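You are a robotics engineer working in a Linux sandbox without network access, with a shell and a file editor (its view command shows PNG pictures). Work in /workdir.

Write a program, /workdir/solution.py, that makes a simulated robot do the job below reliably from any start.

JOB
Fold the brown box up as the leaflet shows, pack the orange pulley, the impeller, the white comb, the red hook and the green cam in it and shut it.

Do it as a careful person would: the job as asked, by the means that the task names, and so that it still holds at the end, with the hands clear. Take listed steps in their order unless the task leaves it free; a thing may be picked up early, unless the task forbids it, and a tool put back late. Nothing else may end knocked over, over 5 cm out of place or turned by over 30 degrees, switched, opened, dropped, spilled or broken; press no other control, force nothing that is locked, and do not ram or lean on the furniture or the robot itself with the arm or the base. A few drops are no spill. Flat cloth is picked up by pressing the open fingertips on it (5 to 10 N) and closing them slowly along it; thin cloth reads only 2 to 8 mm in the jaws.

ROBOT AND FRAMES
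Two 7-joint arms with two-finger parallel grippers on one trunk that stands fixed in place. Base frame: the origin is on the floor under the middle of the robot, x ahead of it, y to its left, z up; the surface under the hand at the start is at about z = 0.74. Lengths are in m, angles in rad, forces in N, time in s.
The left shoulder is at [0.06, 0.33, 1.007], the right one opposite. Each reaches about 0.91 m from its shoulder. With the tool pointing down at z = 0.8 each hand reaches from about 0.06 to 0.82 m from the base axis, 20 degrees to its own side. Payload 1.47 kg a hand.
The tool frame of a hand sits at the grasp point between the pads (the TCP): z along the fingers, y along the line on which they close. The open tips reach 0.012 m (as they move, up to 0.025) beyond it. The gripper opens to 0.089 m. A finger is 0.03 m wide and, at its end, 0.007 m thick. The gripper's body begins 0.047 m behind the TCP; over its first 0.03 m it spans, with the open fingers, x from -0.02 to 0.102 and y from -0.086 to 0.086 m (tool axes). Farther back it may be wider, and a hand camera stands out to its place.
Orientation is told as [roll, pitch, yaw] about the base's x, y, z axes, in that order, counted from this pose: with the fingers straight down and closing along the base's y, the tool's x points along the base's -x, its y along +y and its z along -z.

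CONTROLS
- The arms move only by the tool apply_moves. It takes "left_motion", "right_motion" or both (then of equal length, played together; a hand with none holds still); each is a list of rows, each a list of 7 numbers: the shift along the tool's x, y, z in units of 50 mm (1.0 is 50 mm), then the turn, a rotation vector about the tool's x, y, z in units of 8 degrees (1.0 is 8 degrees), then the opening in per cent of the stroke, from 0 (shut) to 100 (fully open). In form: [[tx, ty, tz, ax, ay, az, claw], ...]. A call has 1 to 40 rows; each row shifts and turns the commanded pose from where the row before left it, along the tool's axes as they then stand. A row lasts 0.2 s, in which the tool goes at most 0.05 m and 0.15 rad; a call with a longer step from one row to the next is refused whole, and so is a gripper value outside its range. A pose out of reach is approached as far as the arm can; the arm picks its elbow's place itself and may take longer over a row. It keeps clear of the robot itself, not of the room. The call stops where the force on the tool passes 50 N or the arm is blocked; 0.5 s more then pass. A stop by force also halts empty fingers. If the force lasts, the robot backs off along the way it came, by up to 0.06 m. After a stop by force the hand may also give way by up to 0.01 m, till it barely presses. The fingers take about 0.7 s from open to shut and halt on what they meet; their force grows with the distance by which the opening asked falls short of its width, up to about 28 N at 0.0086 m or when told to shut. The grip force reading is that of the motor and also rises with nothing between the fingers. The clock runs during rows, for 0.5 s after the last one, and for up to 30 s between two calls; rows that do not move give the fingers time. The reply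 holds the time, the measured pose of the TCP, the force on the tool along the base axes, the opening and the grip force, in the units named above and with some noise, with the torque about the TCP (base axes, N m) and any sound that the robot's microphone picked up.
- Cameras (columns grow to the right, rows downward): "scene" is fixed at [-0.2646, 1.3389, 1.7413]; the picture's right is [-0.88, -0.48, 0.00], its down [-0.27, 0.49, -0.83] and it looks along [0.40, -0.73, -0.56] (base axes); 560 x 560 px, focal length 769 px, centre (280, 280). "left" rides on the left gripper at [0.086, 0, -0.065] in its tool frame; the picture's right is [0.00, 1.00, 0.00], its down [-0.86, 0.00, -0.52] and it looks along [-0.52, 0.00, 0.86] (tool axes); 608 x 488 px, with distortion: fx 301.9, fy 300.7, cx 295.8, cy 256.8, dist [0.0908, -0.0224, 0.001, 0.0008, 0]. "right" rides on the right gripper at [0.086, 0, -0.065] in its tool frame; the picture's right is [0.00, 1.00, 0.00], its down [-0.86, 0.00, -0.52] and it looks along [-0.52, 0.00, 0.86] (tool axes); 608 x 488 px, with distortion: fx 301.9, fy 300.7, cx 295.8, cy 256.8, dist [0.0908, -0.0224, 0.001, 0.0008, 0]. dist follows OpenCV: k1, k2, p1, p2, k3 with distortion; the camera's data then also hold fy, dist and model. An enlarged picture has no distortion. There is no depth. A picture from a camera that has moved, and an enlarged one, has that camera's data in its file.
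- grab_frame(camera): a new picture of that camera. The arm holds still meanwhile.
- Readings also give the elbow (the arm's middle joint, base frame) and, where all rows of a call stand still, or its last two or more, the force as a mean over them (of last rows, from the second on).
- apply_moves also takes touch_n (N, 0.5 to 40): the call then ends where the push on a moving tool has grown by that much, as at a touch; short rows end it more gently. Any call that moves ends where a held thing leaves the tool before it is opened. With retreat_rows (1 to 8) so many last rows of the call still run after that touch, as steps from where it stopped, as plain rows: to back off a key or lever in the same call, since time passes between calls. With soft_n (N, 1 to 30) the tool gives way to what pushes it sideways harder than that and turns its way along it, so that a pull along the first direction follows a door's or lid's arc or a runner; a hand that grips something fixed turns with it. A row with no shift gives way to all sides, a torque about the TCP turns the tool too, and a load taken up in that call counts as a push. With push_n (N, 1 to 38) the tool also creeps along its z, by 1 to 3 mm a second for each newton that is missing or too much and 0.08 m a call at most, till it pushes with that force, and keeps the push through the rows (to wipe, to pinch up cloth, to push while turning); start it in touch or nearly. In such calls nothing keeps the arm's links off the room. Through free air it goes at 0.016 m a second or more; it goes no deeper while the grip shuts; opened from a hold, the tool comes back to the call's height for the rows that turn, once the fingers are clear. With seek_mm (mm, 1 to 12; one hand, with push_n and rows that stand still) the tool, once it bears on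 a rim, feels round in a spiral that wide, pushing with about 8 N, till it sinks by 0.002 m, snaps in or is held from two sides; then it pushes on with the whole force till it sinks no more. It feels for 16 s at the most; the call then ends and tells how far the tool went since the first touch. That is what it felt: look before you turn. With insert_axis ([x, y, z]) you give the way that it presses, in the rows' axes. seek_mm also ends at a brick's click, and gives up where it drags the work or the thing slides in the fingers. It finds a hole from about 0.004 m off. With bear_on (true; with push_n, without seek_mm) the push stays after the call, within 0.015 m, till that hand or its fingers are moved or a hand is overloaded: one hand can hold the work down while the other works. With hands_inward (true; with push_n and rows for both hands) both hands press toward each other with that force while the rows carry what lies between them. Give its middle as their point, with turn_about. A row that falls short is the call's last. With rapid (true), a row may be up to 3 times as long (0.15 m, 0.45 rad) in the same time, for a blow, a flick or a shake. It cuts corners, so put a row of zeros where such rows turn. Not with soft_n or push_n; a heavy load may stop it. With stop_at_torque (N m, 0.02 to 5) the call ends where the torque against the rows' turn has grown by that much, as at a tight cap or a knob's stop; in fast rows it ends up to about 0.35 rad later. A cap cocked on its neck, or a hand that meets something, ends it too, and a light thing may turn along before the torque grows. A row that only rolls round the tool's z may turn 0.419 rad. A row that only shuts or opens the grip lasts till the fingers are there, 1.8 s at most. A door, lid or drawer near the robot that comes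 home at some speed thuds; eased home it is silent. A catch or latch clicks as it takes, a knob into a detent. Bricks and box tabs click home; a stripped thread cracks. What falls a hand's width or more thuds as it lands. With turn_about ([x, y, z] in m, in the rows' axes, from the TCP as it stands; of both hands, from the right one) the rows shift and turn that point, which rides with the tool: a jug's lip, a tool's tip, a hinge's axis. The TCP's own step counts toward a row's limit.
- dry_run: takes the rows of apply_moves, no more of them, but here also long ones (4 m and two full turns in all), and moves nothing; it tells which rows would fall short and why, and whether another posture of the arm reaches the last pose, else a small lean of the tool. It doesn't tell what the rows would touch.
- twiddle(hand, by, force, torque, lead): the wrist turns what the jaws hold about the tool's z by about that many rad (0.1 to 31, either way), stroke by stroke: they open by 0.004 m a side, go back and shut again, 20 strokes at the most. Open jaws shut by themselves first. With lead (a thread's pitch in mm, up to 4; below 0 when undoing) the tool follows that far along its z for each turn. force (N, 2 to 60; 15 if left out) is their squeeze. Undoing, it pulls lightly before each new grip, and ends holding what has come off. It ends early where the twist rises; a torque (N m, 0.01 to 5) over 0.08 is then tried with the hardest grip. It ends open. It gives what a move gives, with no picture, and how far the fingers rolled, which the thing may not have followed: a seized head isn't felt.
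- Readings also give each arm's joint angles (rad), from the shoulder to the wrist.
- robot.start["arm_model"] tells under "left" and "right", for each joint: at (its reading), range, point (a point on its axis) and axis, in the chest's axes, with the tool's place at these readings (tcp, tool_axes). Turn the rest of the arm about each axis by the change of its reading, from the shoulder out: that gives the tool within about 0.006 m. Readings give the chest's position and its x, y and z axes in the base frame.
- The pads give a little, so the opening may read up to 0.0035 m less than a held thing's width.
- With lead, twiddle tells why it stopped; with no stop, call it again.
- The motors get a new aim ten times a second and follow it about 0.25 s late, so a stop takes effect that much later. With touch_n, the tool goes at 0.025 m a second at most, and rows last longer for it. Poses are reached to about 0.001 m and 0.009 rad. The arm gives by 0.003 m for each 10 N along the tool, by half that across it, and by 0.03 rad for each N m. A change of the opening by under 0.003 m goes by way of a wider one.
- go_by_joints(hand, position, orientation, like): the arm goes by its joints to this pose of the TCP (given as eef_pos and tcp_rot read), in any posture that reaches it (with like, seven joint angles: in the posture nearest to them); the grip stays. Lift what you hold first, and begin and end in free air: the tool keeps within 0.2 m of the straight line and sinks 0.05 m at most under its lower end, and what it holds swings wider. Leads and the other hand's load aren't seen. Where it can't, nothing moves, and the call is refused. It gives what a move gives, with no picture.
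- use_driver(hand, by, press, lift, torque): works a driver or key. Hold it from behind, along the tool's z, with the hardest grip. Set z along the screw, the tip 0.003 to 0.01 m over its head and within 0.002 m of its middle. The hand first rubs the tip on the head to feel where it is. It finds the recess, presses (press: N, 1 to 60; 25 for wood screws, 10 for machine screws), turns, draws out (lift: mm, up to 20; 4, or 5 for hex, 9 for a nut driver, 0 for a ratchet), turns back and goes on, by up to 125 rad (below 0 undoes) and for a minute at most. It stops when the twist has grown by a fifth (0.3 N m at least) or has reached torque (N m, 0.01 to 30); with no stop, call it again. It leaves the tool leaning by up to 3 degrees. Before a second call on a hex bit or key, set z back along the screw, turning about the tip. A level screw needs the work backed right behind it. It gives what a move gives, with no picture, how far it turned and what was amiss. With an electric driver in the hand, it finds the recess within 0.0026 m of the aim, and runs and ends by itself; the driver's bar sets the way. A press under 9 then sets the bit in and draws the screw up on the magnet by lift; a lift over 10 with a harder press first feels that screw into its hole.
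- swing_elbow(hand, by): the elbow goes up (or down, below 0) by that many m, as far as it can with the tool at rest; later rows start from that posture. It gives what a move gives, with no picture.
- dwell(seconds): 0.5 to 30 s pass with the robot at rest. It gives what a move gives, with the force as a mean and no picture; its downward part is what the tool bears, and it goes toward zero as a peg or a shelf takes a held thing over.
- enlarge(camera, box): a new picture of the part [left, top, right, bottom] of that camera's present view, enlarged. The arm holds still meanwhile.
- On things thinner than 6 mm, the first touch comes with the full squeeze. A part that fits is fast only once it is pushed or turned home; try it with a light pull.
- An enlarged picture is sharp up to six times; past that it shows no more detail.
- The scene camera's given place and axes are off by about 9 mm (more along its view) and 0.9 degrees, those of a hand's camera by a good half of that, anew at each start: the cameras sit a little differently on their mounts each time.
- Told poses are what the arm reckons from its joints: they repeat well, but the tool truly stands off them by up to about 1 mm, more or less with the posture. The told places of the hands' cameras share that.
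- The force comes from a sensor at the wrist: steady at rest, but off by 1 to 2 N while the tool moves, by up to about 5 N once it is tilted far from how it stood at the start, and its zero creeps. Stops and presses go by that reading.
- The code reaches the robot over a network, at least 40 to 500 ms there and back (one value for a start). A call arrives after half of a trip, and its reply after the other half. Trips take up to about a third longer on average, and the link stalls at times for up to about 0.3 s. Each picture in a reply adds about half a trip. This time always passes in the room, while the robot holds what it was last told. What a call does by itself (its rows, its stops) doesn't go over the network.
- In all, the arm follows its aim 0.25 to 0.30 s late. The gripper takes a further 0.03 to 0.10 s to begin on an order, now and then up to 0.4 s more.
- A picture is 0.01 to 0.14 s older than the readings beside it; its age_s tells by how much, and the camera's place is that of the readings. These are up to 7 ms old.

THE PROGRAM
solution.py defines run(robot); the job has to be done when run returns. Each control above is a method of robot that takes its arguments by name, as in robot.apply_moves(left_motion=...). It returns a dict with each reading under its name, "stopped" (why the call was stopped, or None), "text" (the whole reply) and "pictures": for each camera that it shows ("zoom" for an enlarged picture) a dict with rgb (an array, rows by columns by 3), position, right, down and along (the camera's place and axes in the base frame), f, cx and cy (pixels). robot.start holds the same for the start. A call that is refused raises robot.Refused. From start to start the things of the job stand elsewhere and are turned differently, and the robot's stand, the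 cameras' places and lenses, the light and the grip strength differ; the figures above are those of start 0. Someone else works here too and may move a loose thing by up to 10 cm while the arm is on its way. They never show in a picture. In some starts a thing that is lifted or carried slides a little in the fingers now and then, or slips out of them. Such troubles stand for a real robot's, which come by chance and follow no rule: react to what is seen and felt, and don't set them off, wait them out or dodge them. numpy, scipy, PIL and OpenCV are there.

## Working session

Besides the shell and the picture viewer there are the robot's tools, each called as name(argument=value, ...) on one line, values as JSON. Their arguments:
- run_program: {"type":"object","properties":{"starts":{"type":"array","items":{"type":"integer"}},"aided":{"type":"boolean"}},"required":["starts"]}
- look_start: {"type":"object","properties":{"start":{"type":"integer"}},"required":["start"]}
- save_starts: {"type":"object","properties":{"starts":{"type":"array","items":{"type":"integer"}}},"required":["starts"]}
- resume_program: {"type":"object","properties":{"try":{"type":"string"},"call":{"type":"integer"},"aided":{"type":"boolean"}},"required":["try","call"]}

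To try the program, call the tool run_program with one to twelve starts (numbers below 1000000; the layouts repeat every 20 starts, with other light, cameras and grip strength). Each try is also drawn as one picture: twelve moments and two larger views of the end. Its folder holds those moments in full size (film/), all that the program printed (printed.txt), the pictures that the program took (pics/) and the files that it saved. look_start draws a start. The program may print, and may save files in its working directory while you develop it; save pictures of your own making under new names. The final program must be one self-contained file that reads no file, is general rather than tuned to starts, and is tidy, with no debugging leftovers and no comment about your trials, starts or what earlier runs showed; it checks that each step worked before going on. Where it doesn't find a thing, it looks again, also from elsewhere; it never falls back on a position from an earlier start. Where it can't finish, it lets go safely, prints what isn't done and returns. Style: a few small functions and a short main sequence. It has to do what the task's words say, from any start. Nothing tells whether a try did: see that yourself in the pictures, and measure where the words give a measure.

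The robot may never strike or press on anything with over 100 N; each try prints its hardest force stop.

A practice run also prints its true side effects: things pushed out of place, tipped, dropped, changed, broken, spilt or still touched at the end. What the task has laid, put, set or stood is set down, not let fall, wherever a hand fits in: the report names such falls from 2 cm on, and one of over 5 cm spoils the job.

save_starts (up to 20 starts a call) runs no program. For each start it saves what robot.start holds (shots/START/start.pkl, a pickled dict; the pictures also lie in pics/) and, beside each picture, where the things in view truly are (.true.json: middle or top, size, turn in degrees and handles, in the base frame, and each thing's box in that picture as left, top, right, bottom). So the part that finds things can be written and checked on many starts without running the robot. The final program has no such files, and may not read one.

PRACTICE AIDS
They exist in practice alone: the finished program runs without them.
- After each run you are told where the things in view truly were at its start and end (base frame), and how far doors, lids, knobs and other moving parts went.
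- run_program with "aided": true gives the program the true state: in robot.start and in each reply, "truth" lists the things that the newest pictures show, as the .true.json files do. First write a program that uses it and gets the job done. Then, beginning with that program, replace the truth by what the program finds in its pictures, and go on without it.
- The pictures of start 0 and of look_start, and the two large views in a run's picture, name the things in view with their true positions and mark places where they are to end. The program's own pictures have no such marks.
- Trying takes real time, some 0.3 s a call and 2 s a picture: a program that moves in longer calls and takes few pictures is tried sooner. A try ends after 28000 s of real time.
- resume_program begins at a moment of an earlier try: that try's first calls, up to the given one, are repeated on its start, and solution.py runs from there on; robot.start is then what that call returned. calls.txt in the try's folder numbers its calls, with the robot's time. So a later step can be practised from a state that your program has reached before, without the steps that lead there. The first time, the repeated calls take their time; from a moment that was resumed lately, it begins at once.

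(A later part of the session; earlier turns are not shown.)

run_program(starts=[6], aided=true)

```text
start 6: the program ran to its end; ended at 2 s after 11 calls; force stops 0; side effects: none; picture: runs/002_start6/film.png
truly, at the start (base frame, m): brown box middle [0.407, 0.04, 0.741], turned -26.0 degrees; orange pulley middle [0.479, -0.297, 0.748], turned 14.0 degrees; brown box inside top [0.407, 0.042, 0.743], turned -26.0 degrees; impeller middle [0.311, -0.192, 0.748], turned -62.0 degrees; white comb middle [0.61, -0.05, 0.748], turned 143.0 degrees; red hook middle [0.624, -0.285, 0.748], turned 103.0 degrees; green cam middle [0.591, -0.126, 0.748], turned 2.0 degrees; brown box back wall middle [0.454, 0.137, 0.741], turned to -0.0 degrees (shut 90.0, open 0.0); brown box right back ear middle [0.555, 0.088, 0.741], turned to 0.0 degrees (shut 90.0, open 0.0); brown box right side middle [0.508, -0.009, 0.741], turned to -0.0 degrees (shut 90.0, open 0.0); brown box lid middle [0.499, 0.23, 0.741], turned to 0.0 degrees (shut 90.0, open 0.0); brown box right lid wing middle [0.592, 0.188, 0.741], turned to 0.0 degrees (shut 90.0, open 0.0); brown box left back ear middle [0.352, 0.186, 0.741], turned to 0.0 degrees (shut 90.0, open 0.0); brown box left side middle [0.305, 0.089, 0.741], turned to -0.0 degrees (shut 90.0, open 0.0); brown box left lid wing middle [0.408, 0.278, 0.741], turned to 0.0 degrees (shut 90.0, open 0.0); brown box front wall middle [0.359, -0.057, 0.741], turned to -0.0 degrees (shut 90.0, open 0.0)
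truly, at the end (base frame, m): brown box middle [0.407, 0.04, 0.741], turned -26.0 degrees; orange pulley middle [0.479, -0.297, 0.748], turned 14.0 degrees; brown box inside top [0.407, 0.042, 0.743], turned -26.0 degrees; impeller middle [0.311, -0.192, 0.748], turned -62.0 degrees; white comb middle [0.61, -0.05, 0.748], turned 143.0 degrees; red hook middle [0.624, -0.285, 0.748], turned 103.0 degrees; green cam middle [0.591, -0.126, 0.748], turned 2.0 degrees; brown box back wall middle [0.454, 0.137, 0.741], turned to -0.0 degrees (shut 90.0, open 0.0); brown box right back ear middle [0.555, 0.088, 0.741], turned to 0.0 degrees (shut 90.0, open 0.0); brown box right side middle [0.508, -0.009, 0.741], turned to -0.0 degrees (shut 90.0, open 0.0); brown box lid middle [0.499, 0.23, 0.741], turned to 0.0 degrees (shut 90.0, open 0.0); brown box right lid wing middle [0.592, 0.188, 0.741], turned to 0.0 degrees (shut 90.0, open 0.0); brown box left back ear middle [0.352, 0.186, 0.741], turned to 0.0 degrees (shut 90.0, open 0.0); brown box left side middle [0.305, 0.089, 0.741], turned to -0.0 degrees (shut 90.0, open 0.0); brown box left lid wing middle [0.408, 0.278, 0.741], turned to 0.0 degrees (shut 90.0, open 0.0); brown box front wall middle [0.359, -0.057, 0.741], turned to -0.0 degrees (shut 90.0, open 0.0)
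truly, parts that move: brown box back wall turns from 90 (shut) to 0 (open) degrees: -0 at the start, -0 to -0 on the way, -0 at the end; brown box right back ear turns from 90 (shut) to 0 (open) degrees: 0 at the start, 0 to 0 on the way, 0 at the end; brown box right side turns from 90 (shut) to 0 (open) degrees: -0 at the start, -0 to -0 on the way, -0 at the end; brown box lid turns from 90 (shut) to 0 (open) degrees: 0 at the start, 0 to 0 on the way, 0 at the end; brown box right lid wing turns from 90 (shut) to 0 (open) degrees: 0 at the start, 0 to 0 on the way, 0 at the end; brown box left back ear turns from 90 (shut) to 0 (open) degrees: 0 at the start, 0 to 0 on the way, 0 at the end; brown box left side turns from 90 (shut) to 0 (open) degrees: -0 at the start, -0 to -0 on the way, -0 at the end; brown box left lid wing turns from 90 (shut) to 0 (open) degrees: 0 at the start, 0 to 0 on the way, 0 at the end
: 'white comb', 'centre': [0.61, -0.05, 0.748], 'size': [0.054, 0.022, 0.016], 'yaw': 143.0, 'tilt': 0, 'foot_top_z': [0.74, 0.756]}
{'name': 'red hook', 'centre': [0.624, -0.285, 0.748], 'size': [0.05, 0.031, 0.017], 'yaw': 103.0, 'tilt': 0, 'foot_top_z': [0.74, 0.757]}
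{'name': 'green cam', 'centre': [0.591, -0.126, 0.748], 'size': [0.045, 0.032, 0.016], 'yaw': 2.0, 'tilt': 0, 'foot_top_z': [0.74, 0.756]}
{'name': 'brown box back wall', 'centre': [0.454, 0.137, 0.741], 'moves': 'turns', 'axis': [0.9, -0.44, 0.0], 'pivot': [0.442, 0.113, 0.741], 'now': -0.0, 'shut_open': [90.0, 0.0]}
{'name': 'brown box right back ear', 'centre': [0.555, 0.088, 0.741], 'handles': [[0.561, 0.11, 0.741]], 'moves': 'turns', 'axis': [0.9, -0.44, 0.0], 'pivot': [0.543, 0.061, 0.741], 'now': 0.0, 'shut_open': [90.0, 0.0]}
{'name': 'brown box right side', 'centre': [0.508, -0.009, 0.741], 'moves': 'turns', 'axis': [-0.44, -0.9, 0.0], 'pivot': [0.484, 0.002, 0.741], 'now': -0.0, 'shut_open': [90.0, 0.0]}
{'name': 'brown box lid', 'centre': [0.499, 0.23, 0.741], 'moves': 'turns', 'axis': [0.9, -0.44, 0.0], 'pivot': [0.465, 0.161, 0.741], 'now': 0.0, 'shut_open': [90.0, 0.0]}
{'name': 'brown box right lid wing', 'centre': [0.592, 0.188, 0.741], 'handles': [[0.613, 0.193, 0.741]], 'moves': 'turns', 'axis': [-0.44, -0.9, 0.0], 'pivot': [0.572, 0.194, 0.741], 'now': 0.0, 'shut_open': [90.0, 0.0]}
{'name': 'brown box left back ear', 'centre': [0.352, 0.186, 0.741], 'handles': [[0.371, 0.202, 0.741]], 'moves': 'turns', 'axis': [0.9, -0.44, 0.0], 'pivot': [0.338, 0.16, 0.741], 'now': 0.0, 'shut_open': [90.0, 0.0]}
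{'name': 'brown box left side', 'centre': [0.305, 0.089, 0.741], 'moves': 'turns', 'axis': [0.44, 0.9, 0.0], 'pivot': [0.329, 0.078, 0.741], 'now': -0.0, 'shut_open': [90.0, 0.0]}
{'name': 'brown box left lid wing', 'centre': [0.408, 0.278, 0.741], 'handles': [[0.398, 0.296, 0.741]], 'moves': 'turns', 'axis': [0.44, 0.9, 0.0], 'pivot': [0.425, 0.266, 0.741], 'now': 0.0, 'shut_open': [90.0, 0.0]}
{'name': 'brown box front wall', 'centre': [0.359, -0.057, 0.741], 'moves': 'turns', 'axis': [-0.9, 0.44, 0.0], 'pivot': [0.371, -0.033, 0.741], 'now': -0.0, 'shut_open': [90.0, 0.0]}
1.75 times; it has an f, cx and cy of its own
{'position': array([ 0.1263, -0.1905,  1.7426]), 'right': array([ 0.4753, -0.8798,  0.    ]), 'down': array([-0.808 , -0.4365, -0.3958]), 'along': array([ 0.3482,  0.1881, -0.9184]), 'f': 3809.2, 'cx': -504.0, 'cy': 672.0, 'age_s': 0.046, 'rgb': (560, 560, 3)}
```

```bash
cd /workdir; ls -R runs/002_start6; cat runs/002_start6/calls.txt; head -c 1500 runs/002_start6/printed.txt; python3 -c "
from PIL import Image
import glob
fs=sorted(glob.glob('runs/002_start6/pics/*zoom*.png'))
print(fs)
W=Image.new('RGB',(3*560,2*560))
for i,f in enumerate(fs[1:7]): W.paste(Image.open(f),((i%3)*560,(i//3)*560))
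W.save('pics/a.png')
W=Image.new('RGB',(3*560,2*560))
for i,f in enumerate(fs[7:]+fs[:1]): W.paste(Image.open(f),((i%3)*560,(i//3)*560))
W.save('pics/b.png')
"
```

```text
runs/002_start6:
calls.txt
film
film.png
pics
printed.txt
solution.py

runs/002_start6/film:
00_0s.png
01_0s.png
02_0s.png
03_0s.png
04_0s.png
05_0s.png
06_2s.png
07_2s.png
08_2s.png
09_2s.png
10_2s.png
11_2s.png

runs/002_start6/pics:
000_left.json
000_left.png
000_right.json
000_right.png
000_scene.json
000_scene.png
001_zoom.json
001_zoom.png
002_zoom.json
002_zoom.png
003_zoom.json
003_zoom.png
004_zoom.json
004_zoom.png
005_zoom.json
005_zoom.png
006_zoom.json
006_zoom.png
007_zoom.json
007_zoom.png
008_zoom.json
008_zoom.png
009_zoom.json
009_zoom.png
010_zoom.json
010_zoom.png
011_zoom.json
011_zoom.png
1 0.1 s enlarge
2 0.3 s enlarge
3 0.4 s enlarge
4 0.6 s enlarge
5 0.8 s enlarge
6 0.9 s enlarge
7 1.1 s enlarge
8 1.3 s enlarge
9 1.4 s enlarge
10 1.6 s enlarge
11 1.7 s enlarge
['Refused', 'start']
{'name': 'brown box', 'centre': [0.407, 0.04, 0.741], 'size': [0.173, 0.163, 0.003], 'yaw': -26.0, 'tilt': 0, 'foot_top_z': [0.74, 0.743]}
{'name': 'orange pulley', 'centre': [0.479, -0.297, 0.748], 'size': [0.042, 0.04, 0.017], 'yaw': 14.0, 'tilt': 0, 'foot_top_z': [0.74, 0.757]}
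{'name': 'brown box inside', 'top': [0.407, 0.042, 0.743], 'size': [0.146, 0.126], 'yaw': -26.0}
{'name': 'impeller', 'centre': [0.311, -0.192, 0.748], 'size': [0.048, 0.046, 0.017], 'yaw': -62.0, 'tilt': 0, 'foot_top_z': [0.74, 0.757]}
{'name': 'white comb', 'centre': [0.61, -0.05, 0.748], 'size': [0.054, 0.022, 0.016], 'yaw': 143.0, 'tilt': 0, 'foot_top_z': [0.74, 0.756]}
{'name': 'red hook', 'centre': [0.624, -0.285, 0.748], 'size': [0.05, 0.031, 0.017], 'yaw': 103.0, 'tilt': 0, 'foot_top_z': [0.74, 0.757]}
{'name': 'green cam', 'centre': [0.591, -0.126, 0.748], 'size': [0.045, 0.032, 0.016], 'yaw': 2.0, 'tilt': 0, 'foot_top_z': [0.74, 0.756]}
{'name': 'brown box back wall', 'centre': [0.454, 0.137, 0.741], 'moves': 'turns', 'axis': [0.9, -0.44, 0.0], 'pivot': [0.442, 0.113, 0.741], 'now': -0.0, 'shut_open': [90.0, 0.0]}
{'name': 'brown box right back ear', 'centre': [0.555, 0.088, 0.741], 'handles': [[0.561, 0.11, 0.741]], 'moves': 'turns', 'axis': [0.9, -0.44, 0.0], 'pivot': [0.543, 0.061, 0.741], 'now': 0.0, 'shut_open': [90.0, 0.0]}
{'name': 'brown box right side', 'centre': [0.508, -0.009, 0.741], 'moves': 'turns', 'axis': [-0.44, -0.9, 0.0], 'pivot': [0.484, 0.002, 0.74['runs/002_start6/pics/001_zoom.png', 'runs/002_start6/pics/002_zoom.png', 'runs/002_start6/pics/003_zoom.png', 'runs/002_start6/pics/004_zoom.png', 'runs/002_start6/pics/005_zoom.png', 'runs/002_start6/pics/006_zoom.png', 'runs/002_start6/pics/007_zoom.png', 'runs/002_start6/pics/008_zoom.png', 'runs/002_start6/pics/009_zoom.png', 'runs/002_start6/pics/010_zoom.png', 'runs/002_start6/pics/011_zoom.png']
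```

View /workdir/pics/a.png

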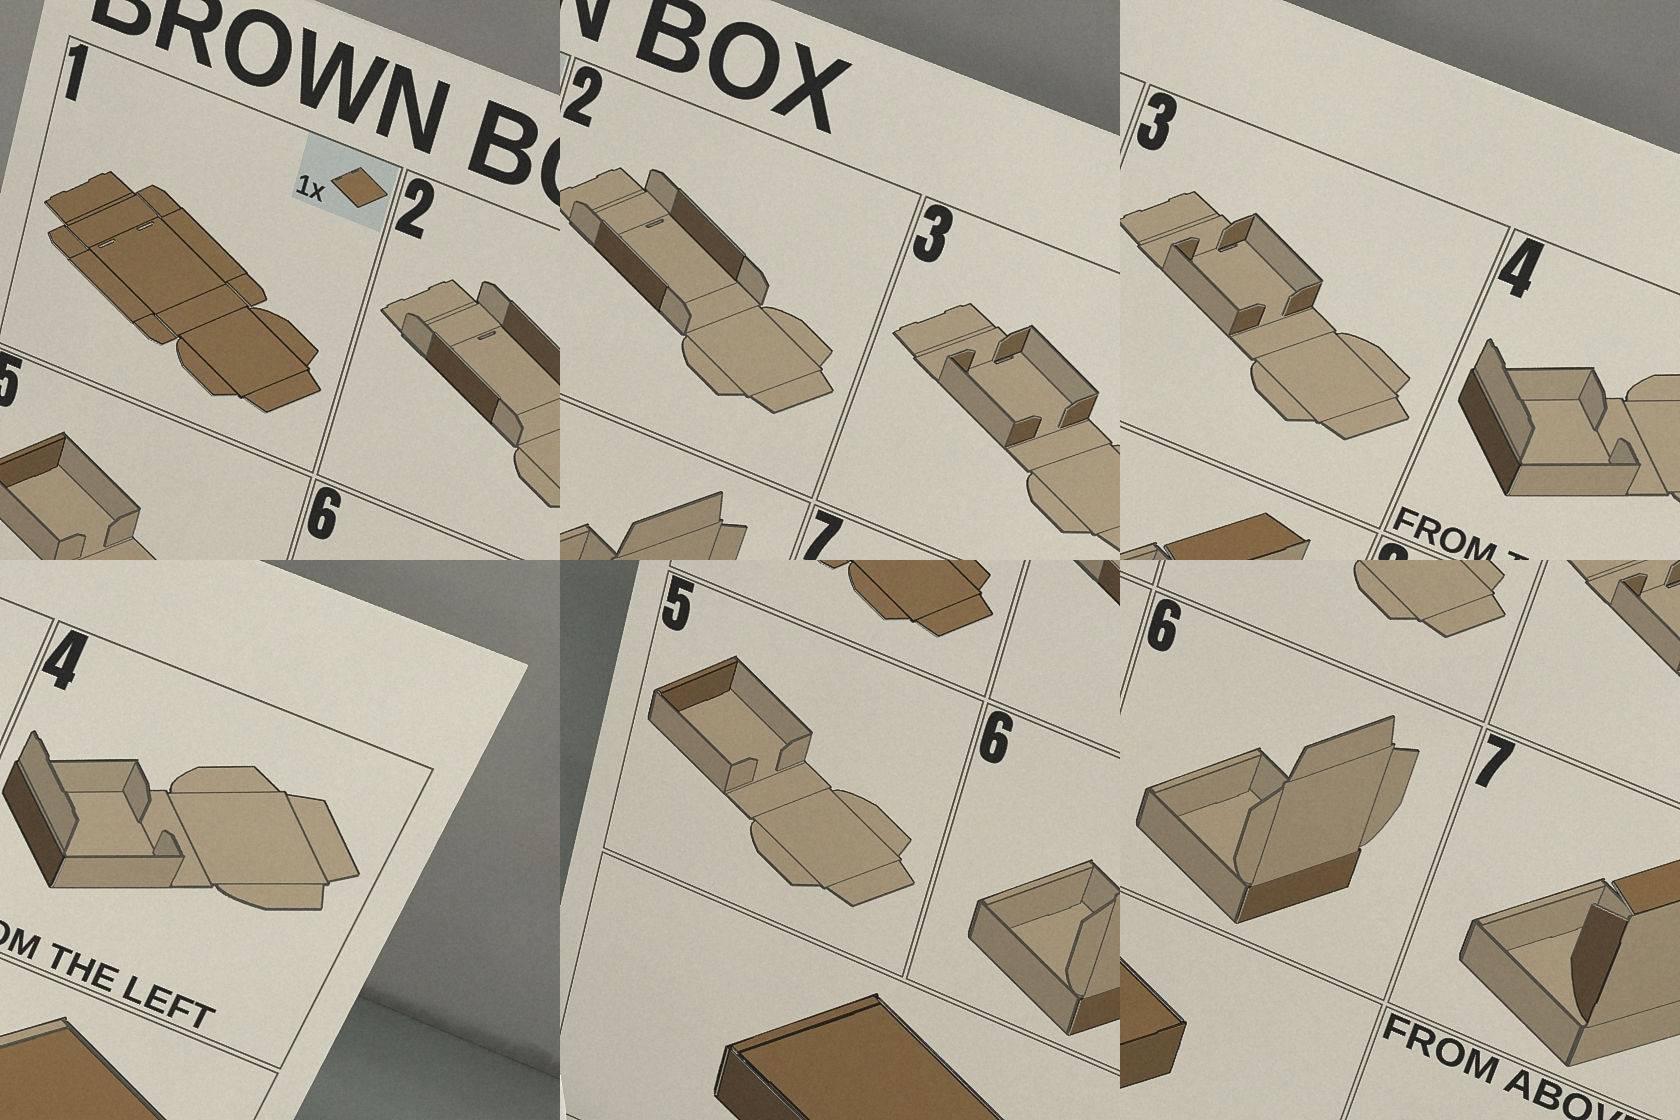

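View /workdir/pics/b.png

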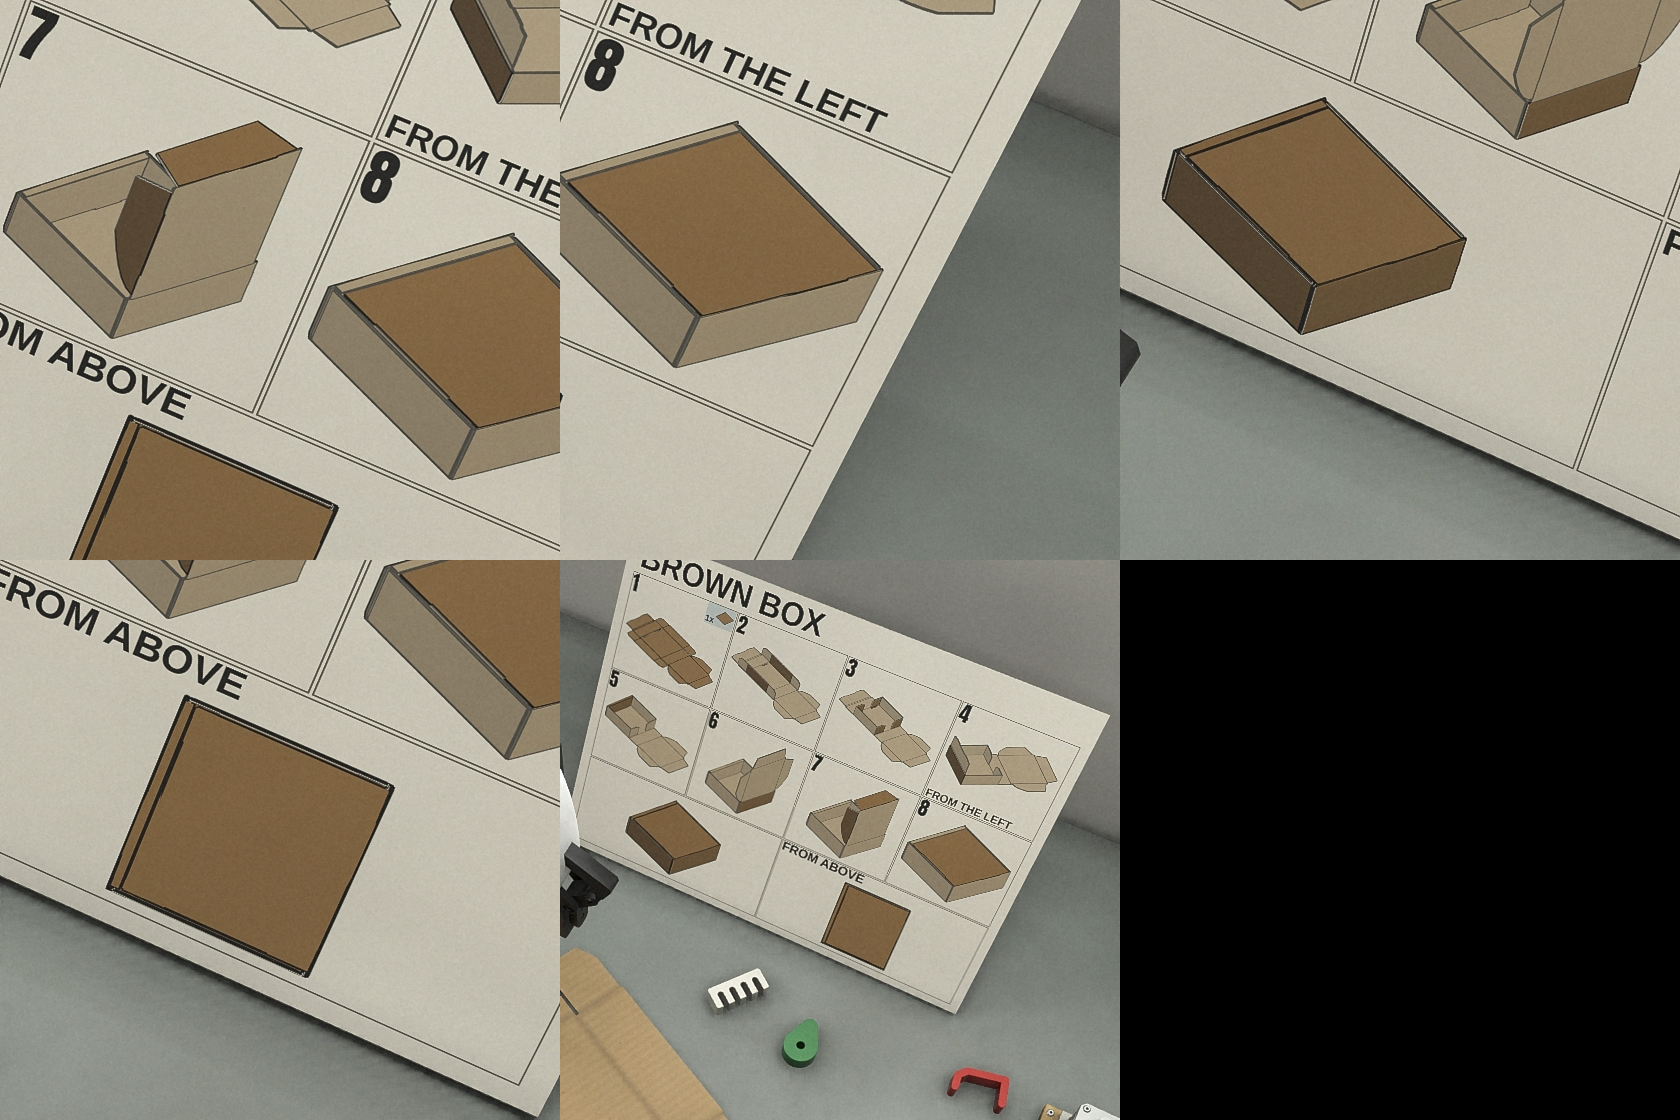

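```bash
cd /workdir; cat > geo.py <<'E'
import json,numpy as np,collections
acc=collections.defaultdict(list)
for s in range(20):
    T={}
    for c in ['scene','left','right']:
        for t in json.load(open(f'shots/{s}/pics/000_{c}.true.json'))['things']: T[t['name']]=t
    b=T['brown box']; y=np.radians(b['yaw']); c=np.array(b['centre'])
    R=np.array([[np.cos(y),np.sin(y),0],[-np.sin(y),np.cos(y),0],[0,0,1]])
    for n,t in T.items():
        if n.startswith('brown box ') and 'pivot' in t:
            acc[n].append(np.r_[R@(np.array(t['centre'])-c),R@(np.array(t['pivot'])-c),R@np.array(t['axis']), R@(np.array(t.get('handles',[c])[0])-c)])
        if n in('box leaflet','wiring chart'): print(s,n,t['centre'],t['yaw'], b['centre'], b['yaw'])
np.set_printoptions(precision=4,suppress=True,linewidth=200)
for n,a in acc.items(): print(n,len(a),np.mean(a,0))
E
python3 geo.py
cat > solution.py <<'E'
import numpy as np, json, os, sys
from scipy.spatial.transform import Rotation as Rot
R0=np.diag([-1.,1,-1])
def rot(rpy): return Rot.from_euler('xyz',rpy).as_matrix()@R0
def rpy(R): return Rot.from_matrix(R@R0).as_euler('xyz').tolist()
def run(robot):
    print(os.getcwd(), sys.path[:2], os.path.exists('/workdir/geo.py'))
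    T={t['name']:t for t in robot.start['truth']}
    b=T['brown box']; y=np.radians(b['yaw']); c=np.array(b['centre'])
    B=Rot.from_euler('z',y).as_matrix()
    R=B@rot([0,np.radians(31.2),0])
    for v in (-0.11,0.05,0.22):
        cam=c+B@np.array([0,v,0.30])
        p=cam-R@np.array([0.086,0,-0.065])
        r=robot.go_by_joints(hand='left',position=p.tolist(),orientation=rpy(R))
        print(r['text'])
        r=robot.grab_frame(camera='left')
        r=robot.enlarge(camera='left',box=[150,100,450,400])
    print(r.keys())
    r=robot.apply_moves(left_motion=[[0,0,0,0,0,0,0]]*4)
    print(r['text'], r['pictures'].keys())
E
```

```text
1 box leaflet [0.746, 0.146, 0.873] -96.0 [0.345, 0.199, 0.741] 8.0
1 wiring chart [0.749, -0.48, 0.873] -90.0 [0.345, 0.199, 0.741] 8.0
9 box leaflet [0.781, 0.197, 0.873] -89.0 [0.364, 0.045, 0.741] -5.0
brown box front wall 15 [ 0.0002 -0.1081  0.      0.0002 -0.0816  0.     -1.0009 -0.001   0.      0.      0.      0.    ]
brown box left side 11 [-0.1131 -0.0001  0.     -0.0863 -0.0002  0.     -0.0006  1.0015  0.      0.      0.      0.    ]
brown box wall top 8 [ 0.0003 -0.1381  0.      0.0003 -0.1344  0.     -1.0007 -0.0005  0.      0.      0.      0.    ]
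brown box back wall 14 [-0.0004  0.1082  0.     -0.0002  0.0817  0.      1.0008  0.0024  0.      0.      0.      0.    ]
brown box right side 13 [ 0.113   0.0002  0.      0.0865  0.0001  0.      0.0012 -1.0004  0.      0.      0.      0.    ]
brown box left front ear 8 [-0.1127 -0.1078  0.     -0.1135 -0.0784  0.     -1.0007 -0.0008  0.     -0.1021 -0.1304  0.    ]
brown box right back ear 9 [0.1125 0.1082 0.     0.1136 0.0786 0.     1.     0.0013 0.     0.1083 0.1305 0.    ]
brown box right lid wing 5 [ 0.1018  0.2149  0.      0.0816  0.2114  0.      0.0016 -1.0004  0.      0.1183  0.2276  0.    ]
brown box right front ear 8 [ 0.1132 -0.1072  0.      0.114  -0.078   0.     -1.0007 -0.0004  0.      0.109  -0.1299  0.    ]
brown box lid 6 [-0.0008  0.2112  0.     -0.0006  0.1345  0.      1.0003  0.0021  0.      0.      0.      0.    ]
brown box inner wall 6 [ 0.0002 -0.1676  0.      0.0001 -0.1413  0.     -0.9995  0.0004  0.      0.0003 -0.1858  0.    ]
brown box left back ear 10 [-0.1132  0.1073  0.     -0.1138  0.078   0.      1.001   0.001   0.     -0.1028  0.1301  0.    ]
brown box left lid wing 1 [-0.1034  0.2144  0.     -0.0829  0.211   0.      0.0009  1.0018  0.     -0.1203  0.2261  0.    ]
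```

run_program(starts=[12], aided=true)

```text
start 12: the program ran to its end; ended at 11 s after 10 calls; force stops 0; side effects: none; picture: runs/003_start12/film.png
truly, at the start (base frame, m): brown box middle [0.484, 0.125, 0.741], turned 2.0 degrees; orange pulley middle [0.388, -0.263, 0.748], turned 120.0 degrees; brown box inside top [0.484, 0.127, 0.743], turned 2.0 degrees; impeller middle [0.33, -0.125, 0.748], turned 39.0 degrees; white comb middle [0.549, -0.136, 0.748], turned 57.0 degrees; red hook middle [0.466, -0.276, 0.748], turned -6.0 degrees; green cam middle [0.625, -0.098, 0.748], turned -133.0 degrees; yellow plug middle [0.484, -0.326, 0.745], turned -90.0 degrees; brown box left side middle [0.371, 0.121, 0.741], turned to -0.0 degrees (shut 90.0, open 0.0); yellow lead middle [0.374, -0.35, 0.743]; brown box inner wall middle [0.49, -0.042, 0.741], turned to -0.0 degrees (shut 90.0, open 0.0); yellow plug middle [0.484, -0.374, 0.745], turned -90.0 degrees; brown box left front ear middle [0.375, 0.014, 0.741], turned to -0.0 degrees (shut 90.0, open 0.0); brown box left back ear middle [0.368, 0.229, 0.741], turned to 0.0 degrees (shut 90.0, open 0.0); brown box wall top middle [0.489, -0.013, 0.741], turned to -0.0 degrees (shut 90.0, open 0.0); brown box front wall middle [0.488, 0.017, 0.741], turned to -0.0 degrees (shut 90.0, open 0.0)
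truly, at the end (base frame, m): brown box middle [0.484, 0.125, 0.741], turned 2.0 degrees; orange pulley middle [0.388, -0.263, 0.748], turned 120.0 degrees; brown box inside top [0.484, 0.127, 0.743], turned 2.0 degrees; impeller middle [0.33, -0.125, 0.748], turned 39.0 degrees; white comb middle [0.549, -0.136, 0.748], turned 57.0 degrees; red hook middle [0.466, -0.276, 0.748], turned -6.0 degrees; green cam middle [0.625, -0.098, 0.748], turned -133.0 degrees; brown box lid middle [0.477, 0.336, 0.741], turned to 0.0 degrees (shut 90.0, open 0.0); brown box right lid wing middle [0.579, 0.343, 0.741], turned to 0.0 degrees (shut 90.0, open 0.0); brown box lid flap middle [0.474, 0.435, 0.741], turned to 0.0 degrees (shut 90.0, open 0.0); brown box back wall middle [0.481, 0.233, 0.741], turned to -0.0 degrees (shut 90.0, open 0.0); brown box right back ear middle [0.594, 0.236, 0.741], turned to 0.0 degrees (shut 90.0, open 0.0); brown box left lid wing middle [0.375, 0.336, 0.741], turned to 0.0 degrees (shut 90.0, open 0.0); brown box left back ear middle [0.368, 0.229, 0.741], turned to 0.0 degrees (shut 90.0, open 0.0); brown box right side middle [0.597, 0.129, 0.741], turned to -0.0 degrees (shut 90.0, open 0.0); yellow plug middle [0.484, -0.326, 0.745], turned -90.0 degrees
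truly, parts that move: brown box left side turns from 90 (shut) to 0 (open) degrees: -0 at the start, -0 to -0 on the way, -0 at the end; brown box inner wall turns from 90 (shut) to 0 (open) degrees: -0 at the start, -0 to -0 on the way, -0 at the end; brown box left front ear turns from 90 (shut) to 0 (open) degrees: -0 at the start, -0 to -0 on the way, -0 at the end; brown box left back ear turns from 90 (shut) to 0 (open) degrees: 0 at the start, 0 to 0 on the way, 0 at the end; brown box wall top turns from 90 (shut) to 0 (open) degrees: -0 at the start, -0 to -0 on the way, -0 at the end; brown box front wall turns from 90 (shut) to 0 (open) degrees: -0 at the start, -0 to -0 on the way, -0 at the end; brown box right front ear turns from 90 (shut) to 0 (open) degrees: -0 at the start, -0 to -0 on the way, -0 at the end; brown box right side turns from 90 (shut) to 0 (open) degrees: -0 at the start, -0 to -0 on the way, -0 at the end
]
right_elbow: [0.077, -0.4581, 1.275]
chest position: [0.0001, 0.0002, 1.007]
chest axes: [[1.0, 0.0001, 0.0], [-0.0001, 1.0, 0.0], [0.0, 0.0, 1.0]]
t: 4.9
left_eef_pos: [0.5211, 0.1766, 0.9411]
left_tcp_rot: [0.0, 0.543, 0.031]
left_wrist_force: [-0.3, 0.0, -0.2]
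left_moment: [-0.01, -0.07, 0.01]
left_width: 0.0888
left_grasp_force: 0.1
left_joint angles: [-0.377, 0.716, 0.92, 1.381, -0.269, 1.773, -2.555]
left_elbow: [0.2761, 0.3709, 1.2068]
right_eef_pos: [0.4169, -0.1992, 1.0308]
right_tcp_rot: [0.0, 0.002, 0.0]
right_wrist_force: [0.0, 0.5, 0.1]
right_moment: [-0.07, 0.0, 0.0]
right_width: 0.0888
right_grasp_force: 0.2
right_joint angles: [1.398, -0.548, -0.84, 2.173, -0.405, 1.374, -2.421]
right_elbow: [0.077, -0.4581, 1.275]
chest position: [0.0, 0.0001, 1.007]
chest axes: [[1.0, 0.0001, 0.0], [-0.0001, 1.0, 0.0], [0.0, 0.0, 1.0]]
t: 7.5
left_eef_pos: [0.5163, 0.3464, 0.9405]
left_tcp_rot: [0.0, 0.539, 0.037]
left_wrist_force: [0.4, 0.0, 0.0]
left_moment: [-0.01, -0.01, 0.02]
left_width: 0.0888
left_grasp_force: 0.1
left_joint angles: [-0.922, 1.173, 1.613, 1.443, -0.845, 2.096, -2.452]
left_elbow: [0.264, 0.513, 1.1229]
right_eef_pos: [0.417, -0.1991, 1.0308]
right_tcp_rot: [0.0, 0.002, 0.0]
right_wrist_force: [-0.1, 0.1, 0.3]
right_moment: [-0.01, -0.02, 0.0]
right_width: 0.0888
right_grasp_force: 0.1
right_joint angles: [1.398, -0.548, -0.84, 2.173, -0.405, 1.374, -2.421]
right_elbow: [0.0781, -0.4581, 1.275]
chest position: [0.0, 0.0002, 1.007]
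chest axes: [[1.0, 0.0003, 0.0], [-0.0003, 1.0, 0.0], [0.0, 0.0, 1.0]]
dict_keys(['stopped', 'text', '1.65 times; it has an f, cx and cy of its own', 'truth', 'pictures'])
t: 10.5
left_eef_pos: [0.5162, 0.3466, 0.9405]
left_tcp_rot: [0.002, 0.541, 0.035]
left_wrist_force: [-0.1, 0.1, 0.0]
left_mean force: [-0.01, 0.13, -0.04]
left_moment: [-0.03, -0.07, 0.03]
left_width: 0.0
left_grasp_force: 21.2
left_joint angles: [-0.92, 1.169, 1.611, 1.442, -0.845, 2.1, -2.456]
left_elbow: [0.2649, 0.5119, 1.123]
right_eef_pos: [0.4168, -0.1996, 1.0308]
right_tcp_rot: [0.0, 0.002, 0.0]
right_wrist_force: [0.3, 0.1, 0.5]
right_mean force: [-0.01, 0.04, 0.17]
right_moment: [-0.01, 0.04, 0.0]
right_width: 0.0888
right_grasp_force: 0.1
right_joint angles: [1.398, -0.55, -0.84, 2.173, -0.407, 1.374, -2.421]
right_elbow: [0.0769, -0.4581, 1.2749]
left joints allow a turn about the tool's z of: [0.698, -6.109]
chest position: [0.0, 0.0001, 1.007]
chest axes: [[1.0, 0.0, 0.0], [0.0, 1.0, 0.0], [0.0, 0.0, 1.0]] dict_keys([])
```

```bash
cd /workdir; head -3 runs/003_start12/printed.txt; ls runs/003_start12/pics; cat > mont.py <<'E'
import sys,glob
from PIL import Image, ImageDraw
import os
# usage: mont.py out cols size files...
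out,cols,size=sys.argv[1],int(sys.argv[2]),int(sys.argv[3]); fs=sys.argv[4:]
ims=[Image.open(f).convert('RGB') for f in fs]
ims=[im.resize((size,int(size*im.height/im.width)),Image.LANCZOS) for im in ims]
h=max(i.height for i in ims); rows=-(-len(ims)//cols)
W=Image.new('RGB',(cols*size,rows*h))
for i,im in enumerate(ims):
    ImageDraw.Draw(im).text((3,3),os.path.basename(fs[i]),fill=(255,255,0)); W.paste(im,((i%cols)*size,(i//cols)*h))
W.save(out)
E
python3 mont.py pics/a.png 3 608 $(ls runs/003_start12/pics/00[1-9]*_left.png) $(ls runs/003_start12/pics/*_zoom.png)
```

```text
t: 2.3
left_eef_pos: [0.5274, 0.0163, 0.9411]
000_left.json
000_left.png
000_right.json
000_right.png
000_scene.json
000_scene.png
002_left.json
002_left.png
003_zoom.json
003_zoom.png
005_left.json
005_left.png
007_zoom.json
007_zoom.png
009_left.json
009_left.png
010_zoom.json
010_zoom.png
```

View /workdir/pics/a.png

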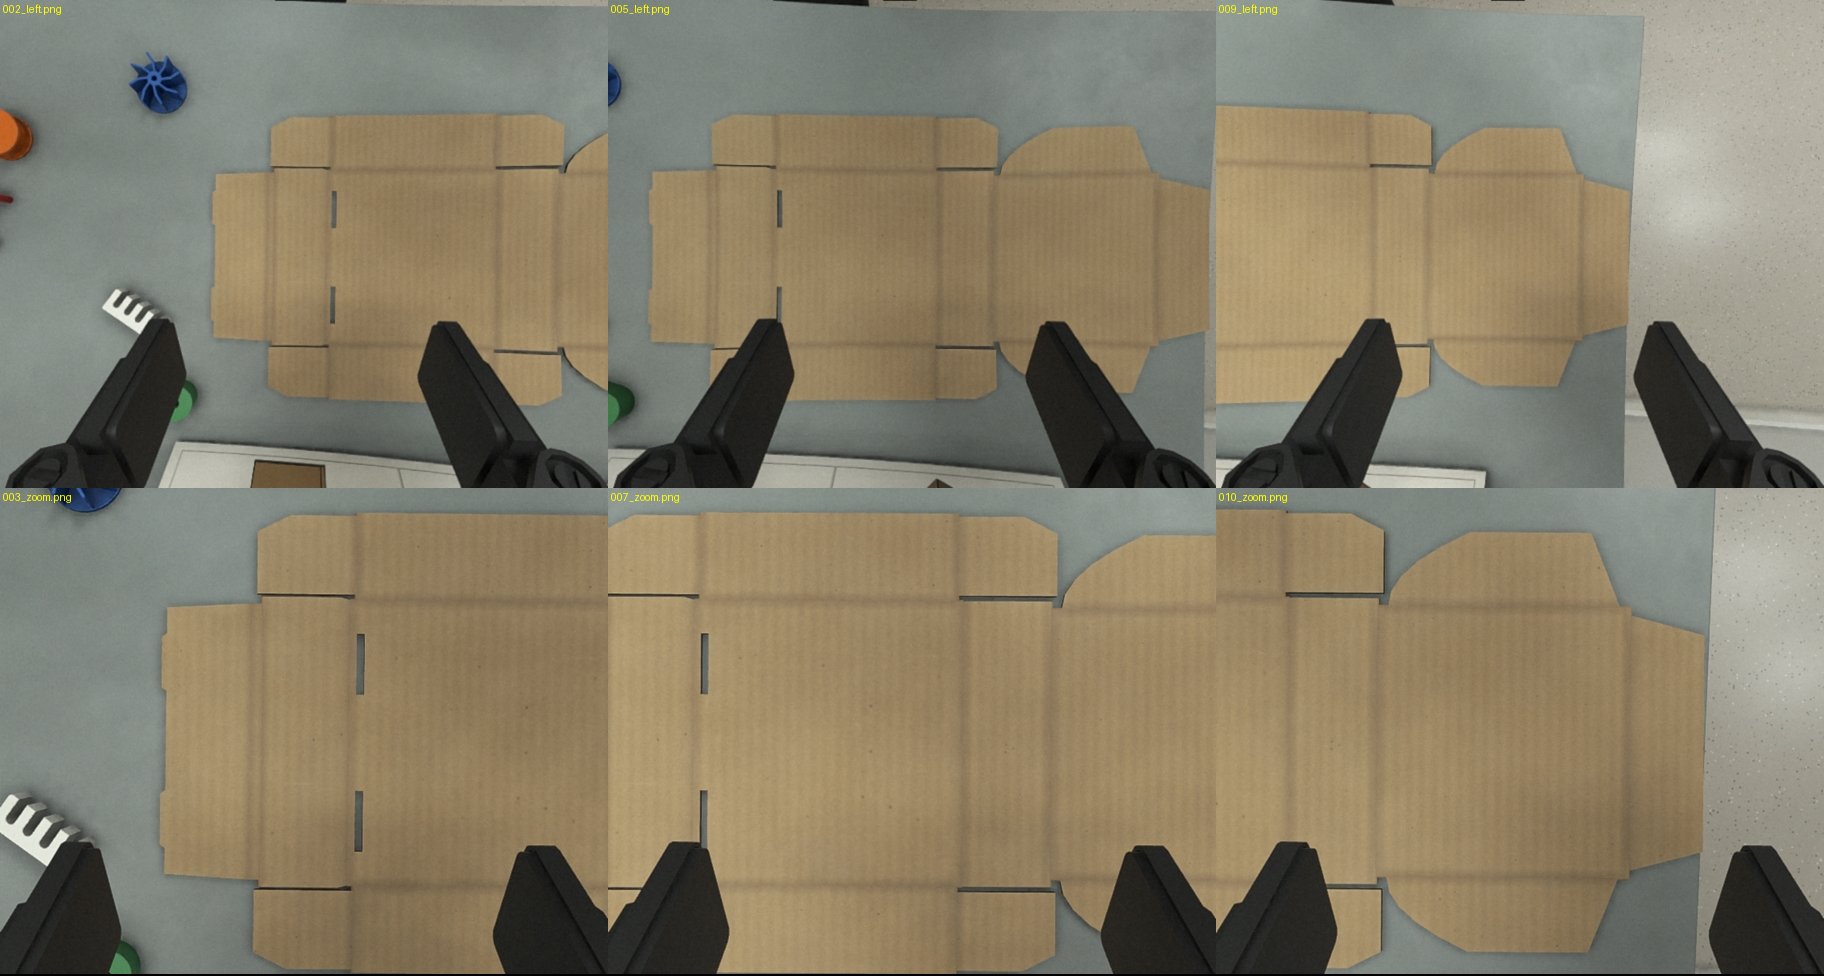

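```bash
cd /workdir; cat > rect.py <<'E'
import json,numpy as np,cv2
def load(f):
    c=json.load(open(f[:-4]+'.json')); c={k:(np.array(v) if isinstance(v,list) else v) for k,v in c.items()}
    c['rgb']=cv2.imread(f)[:,:,::-1].copy(); return c
def project(c,P):
    d=P-c['position']; z=d@c['along']; x=d@c['right']/z; y=d@c['down']/z
    if 'dist' in c:
        k1,k2,p1,p2,k3=c['dist']; r=x*x+y*y; g=1+k1*r+k2*r*r+k3*r**3
        x,y=x*g+2*p1*x*y+p2*(r+2*x*x), y*g+p1*(r+2*y*y)+2*p2*x*y
    return np.stack([c['f']*x+c['cx'],c.get('fy',c['f'])*y+c['cy']],-1)
if __name__=='__main__':
    cen=np.array([0.484,0.125,0.743]); y=np.radians(2); U=np.array([np.cos(y),np.sin(y),0]); V=np.array([-np.sin(y),np.cos(y),0])
    s=0.0003
    vs=np.arange(-0.21,0.35,s); us=np.arange(-0.15,0.02,s)
    P=cen+us[:,None,None]*U+vs[None,:,None]*V
    out=np.zeros(P.shape,np.uint8)
    for f,(a,b) in zip(['003','007','010'],[(-1,-0.03),(-0.03,0.15),(0.15,1)]):
        c=load(f'runs/003_start12/pics/{f}_zoom.png'); m=project(c,P).astype(np.float32)
        im=cv2.remap(c['rgb'],m[...,0]-.5,m[...,1]-.5,cv2.INTER_CUBIC); k=(vs>=a)&(vs<b); out[:,k]=im[:,k]
    for v in range(-200,350,10):
        x=int(round((v/1000+0.21)/s)); cv2.line(out,(x,0),(x,out.shape[0] if v%50==0 else 10),(255,255,0),1)
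        if v%50==0: cv2.putText(out,str(v),(x+2,22),0,0.5,(255,255,255))
    for u in range(-150,20,10):
        x=int(round((u/1000+0.15)/s)); cv2.line(out,(0,x),(out.shape[1] if u%50==0 else 10,x),(255,255,0),1)
    cv2.imwrite('pics/a.png',out[:,:,::-1])
E
python3 rect.py
```

```text
(no output)
```

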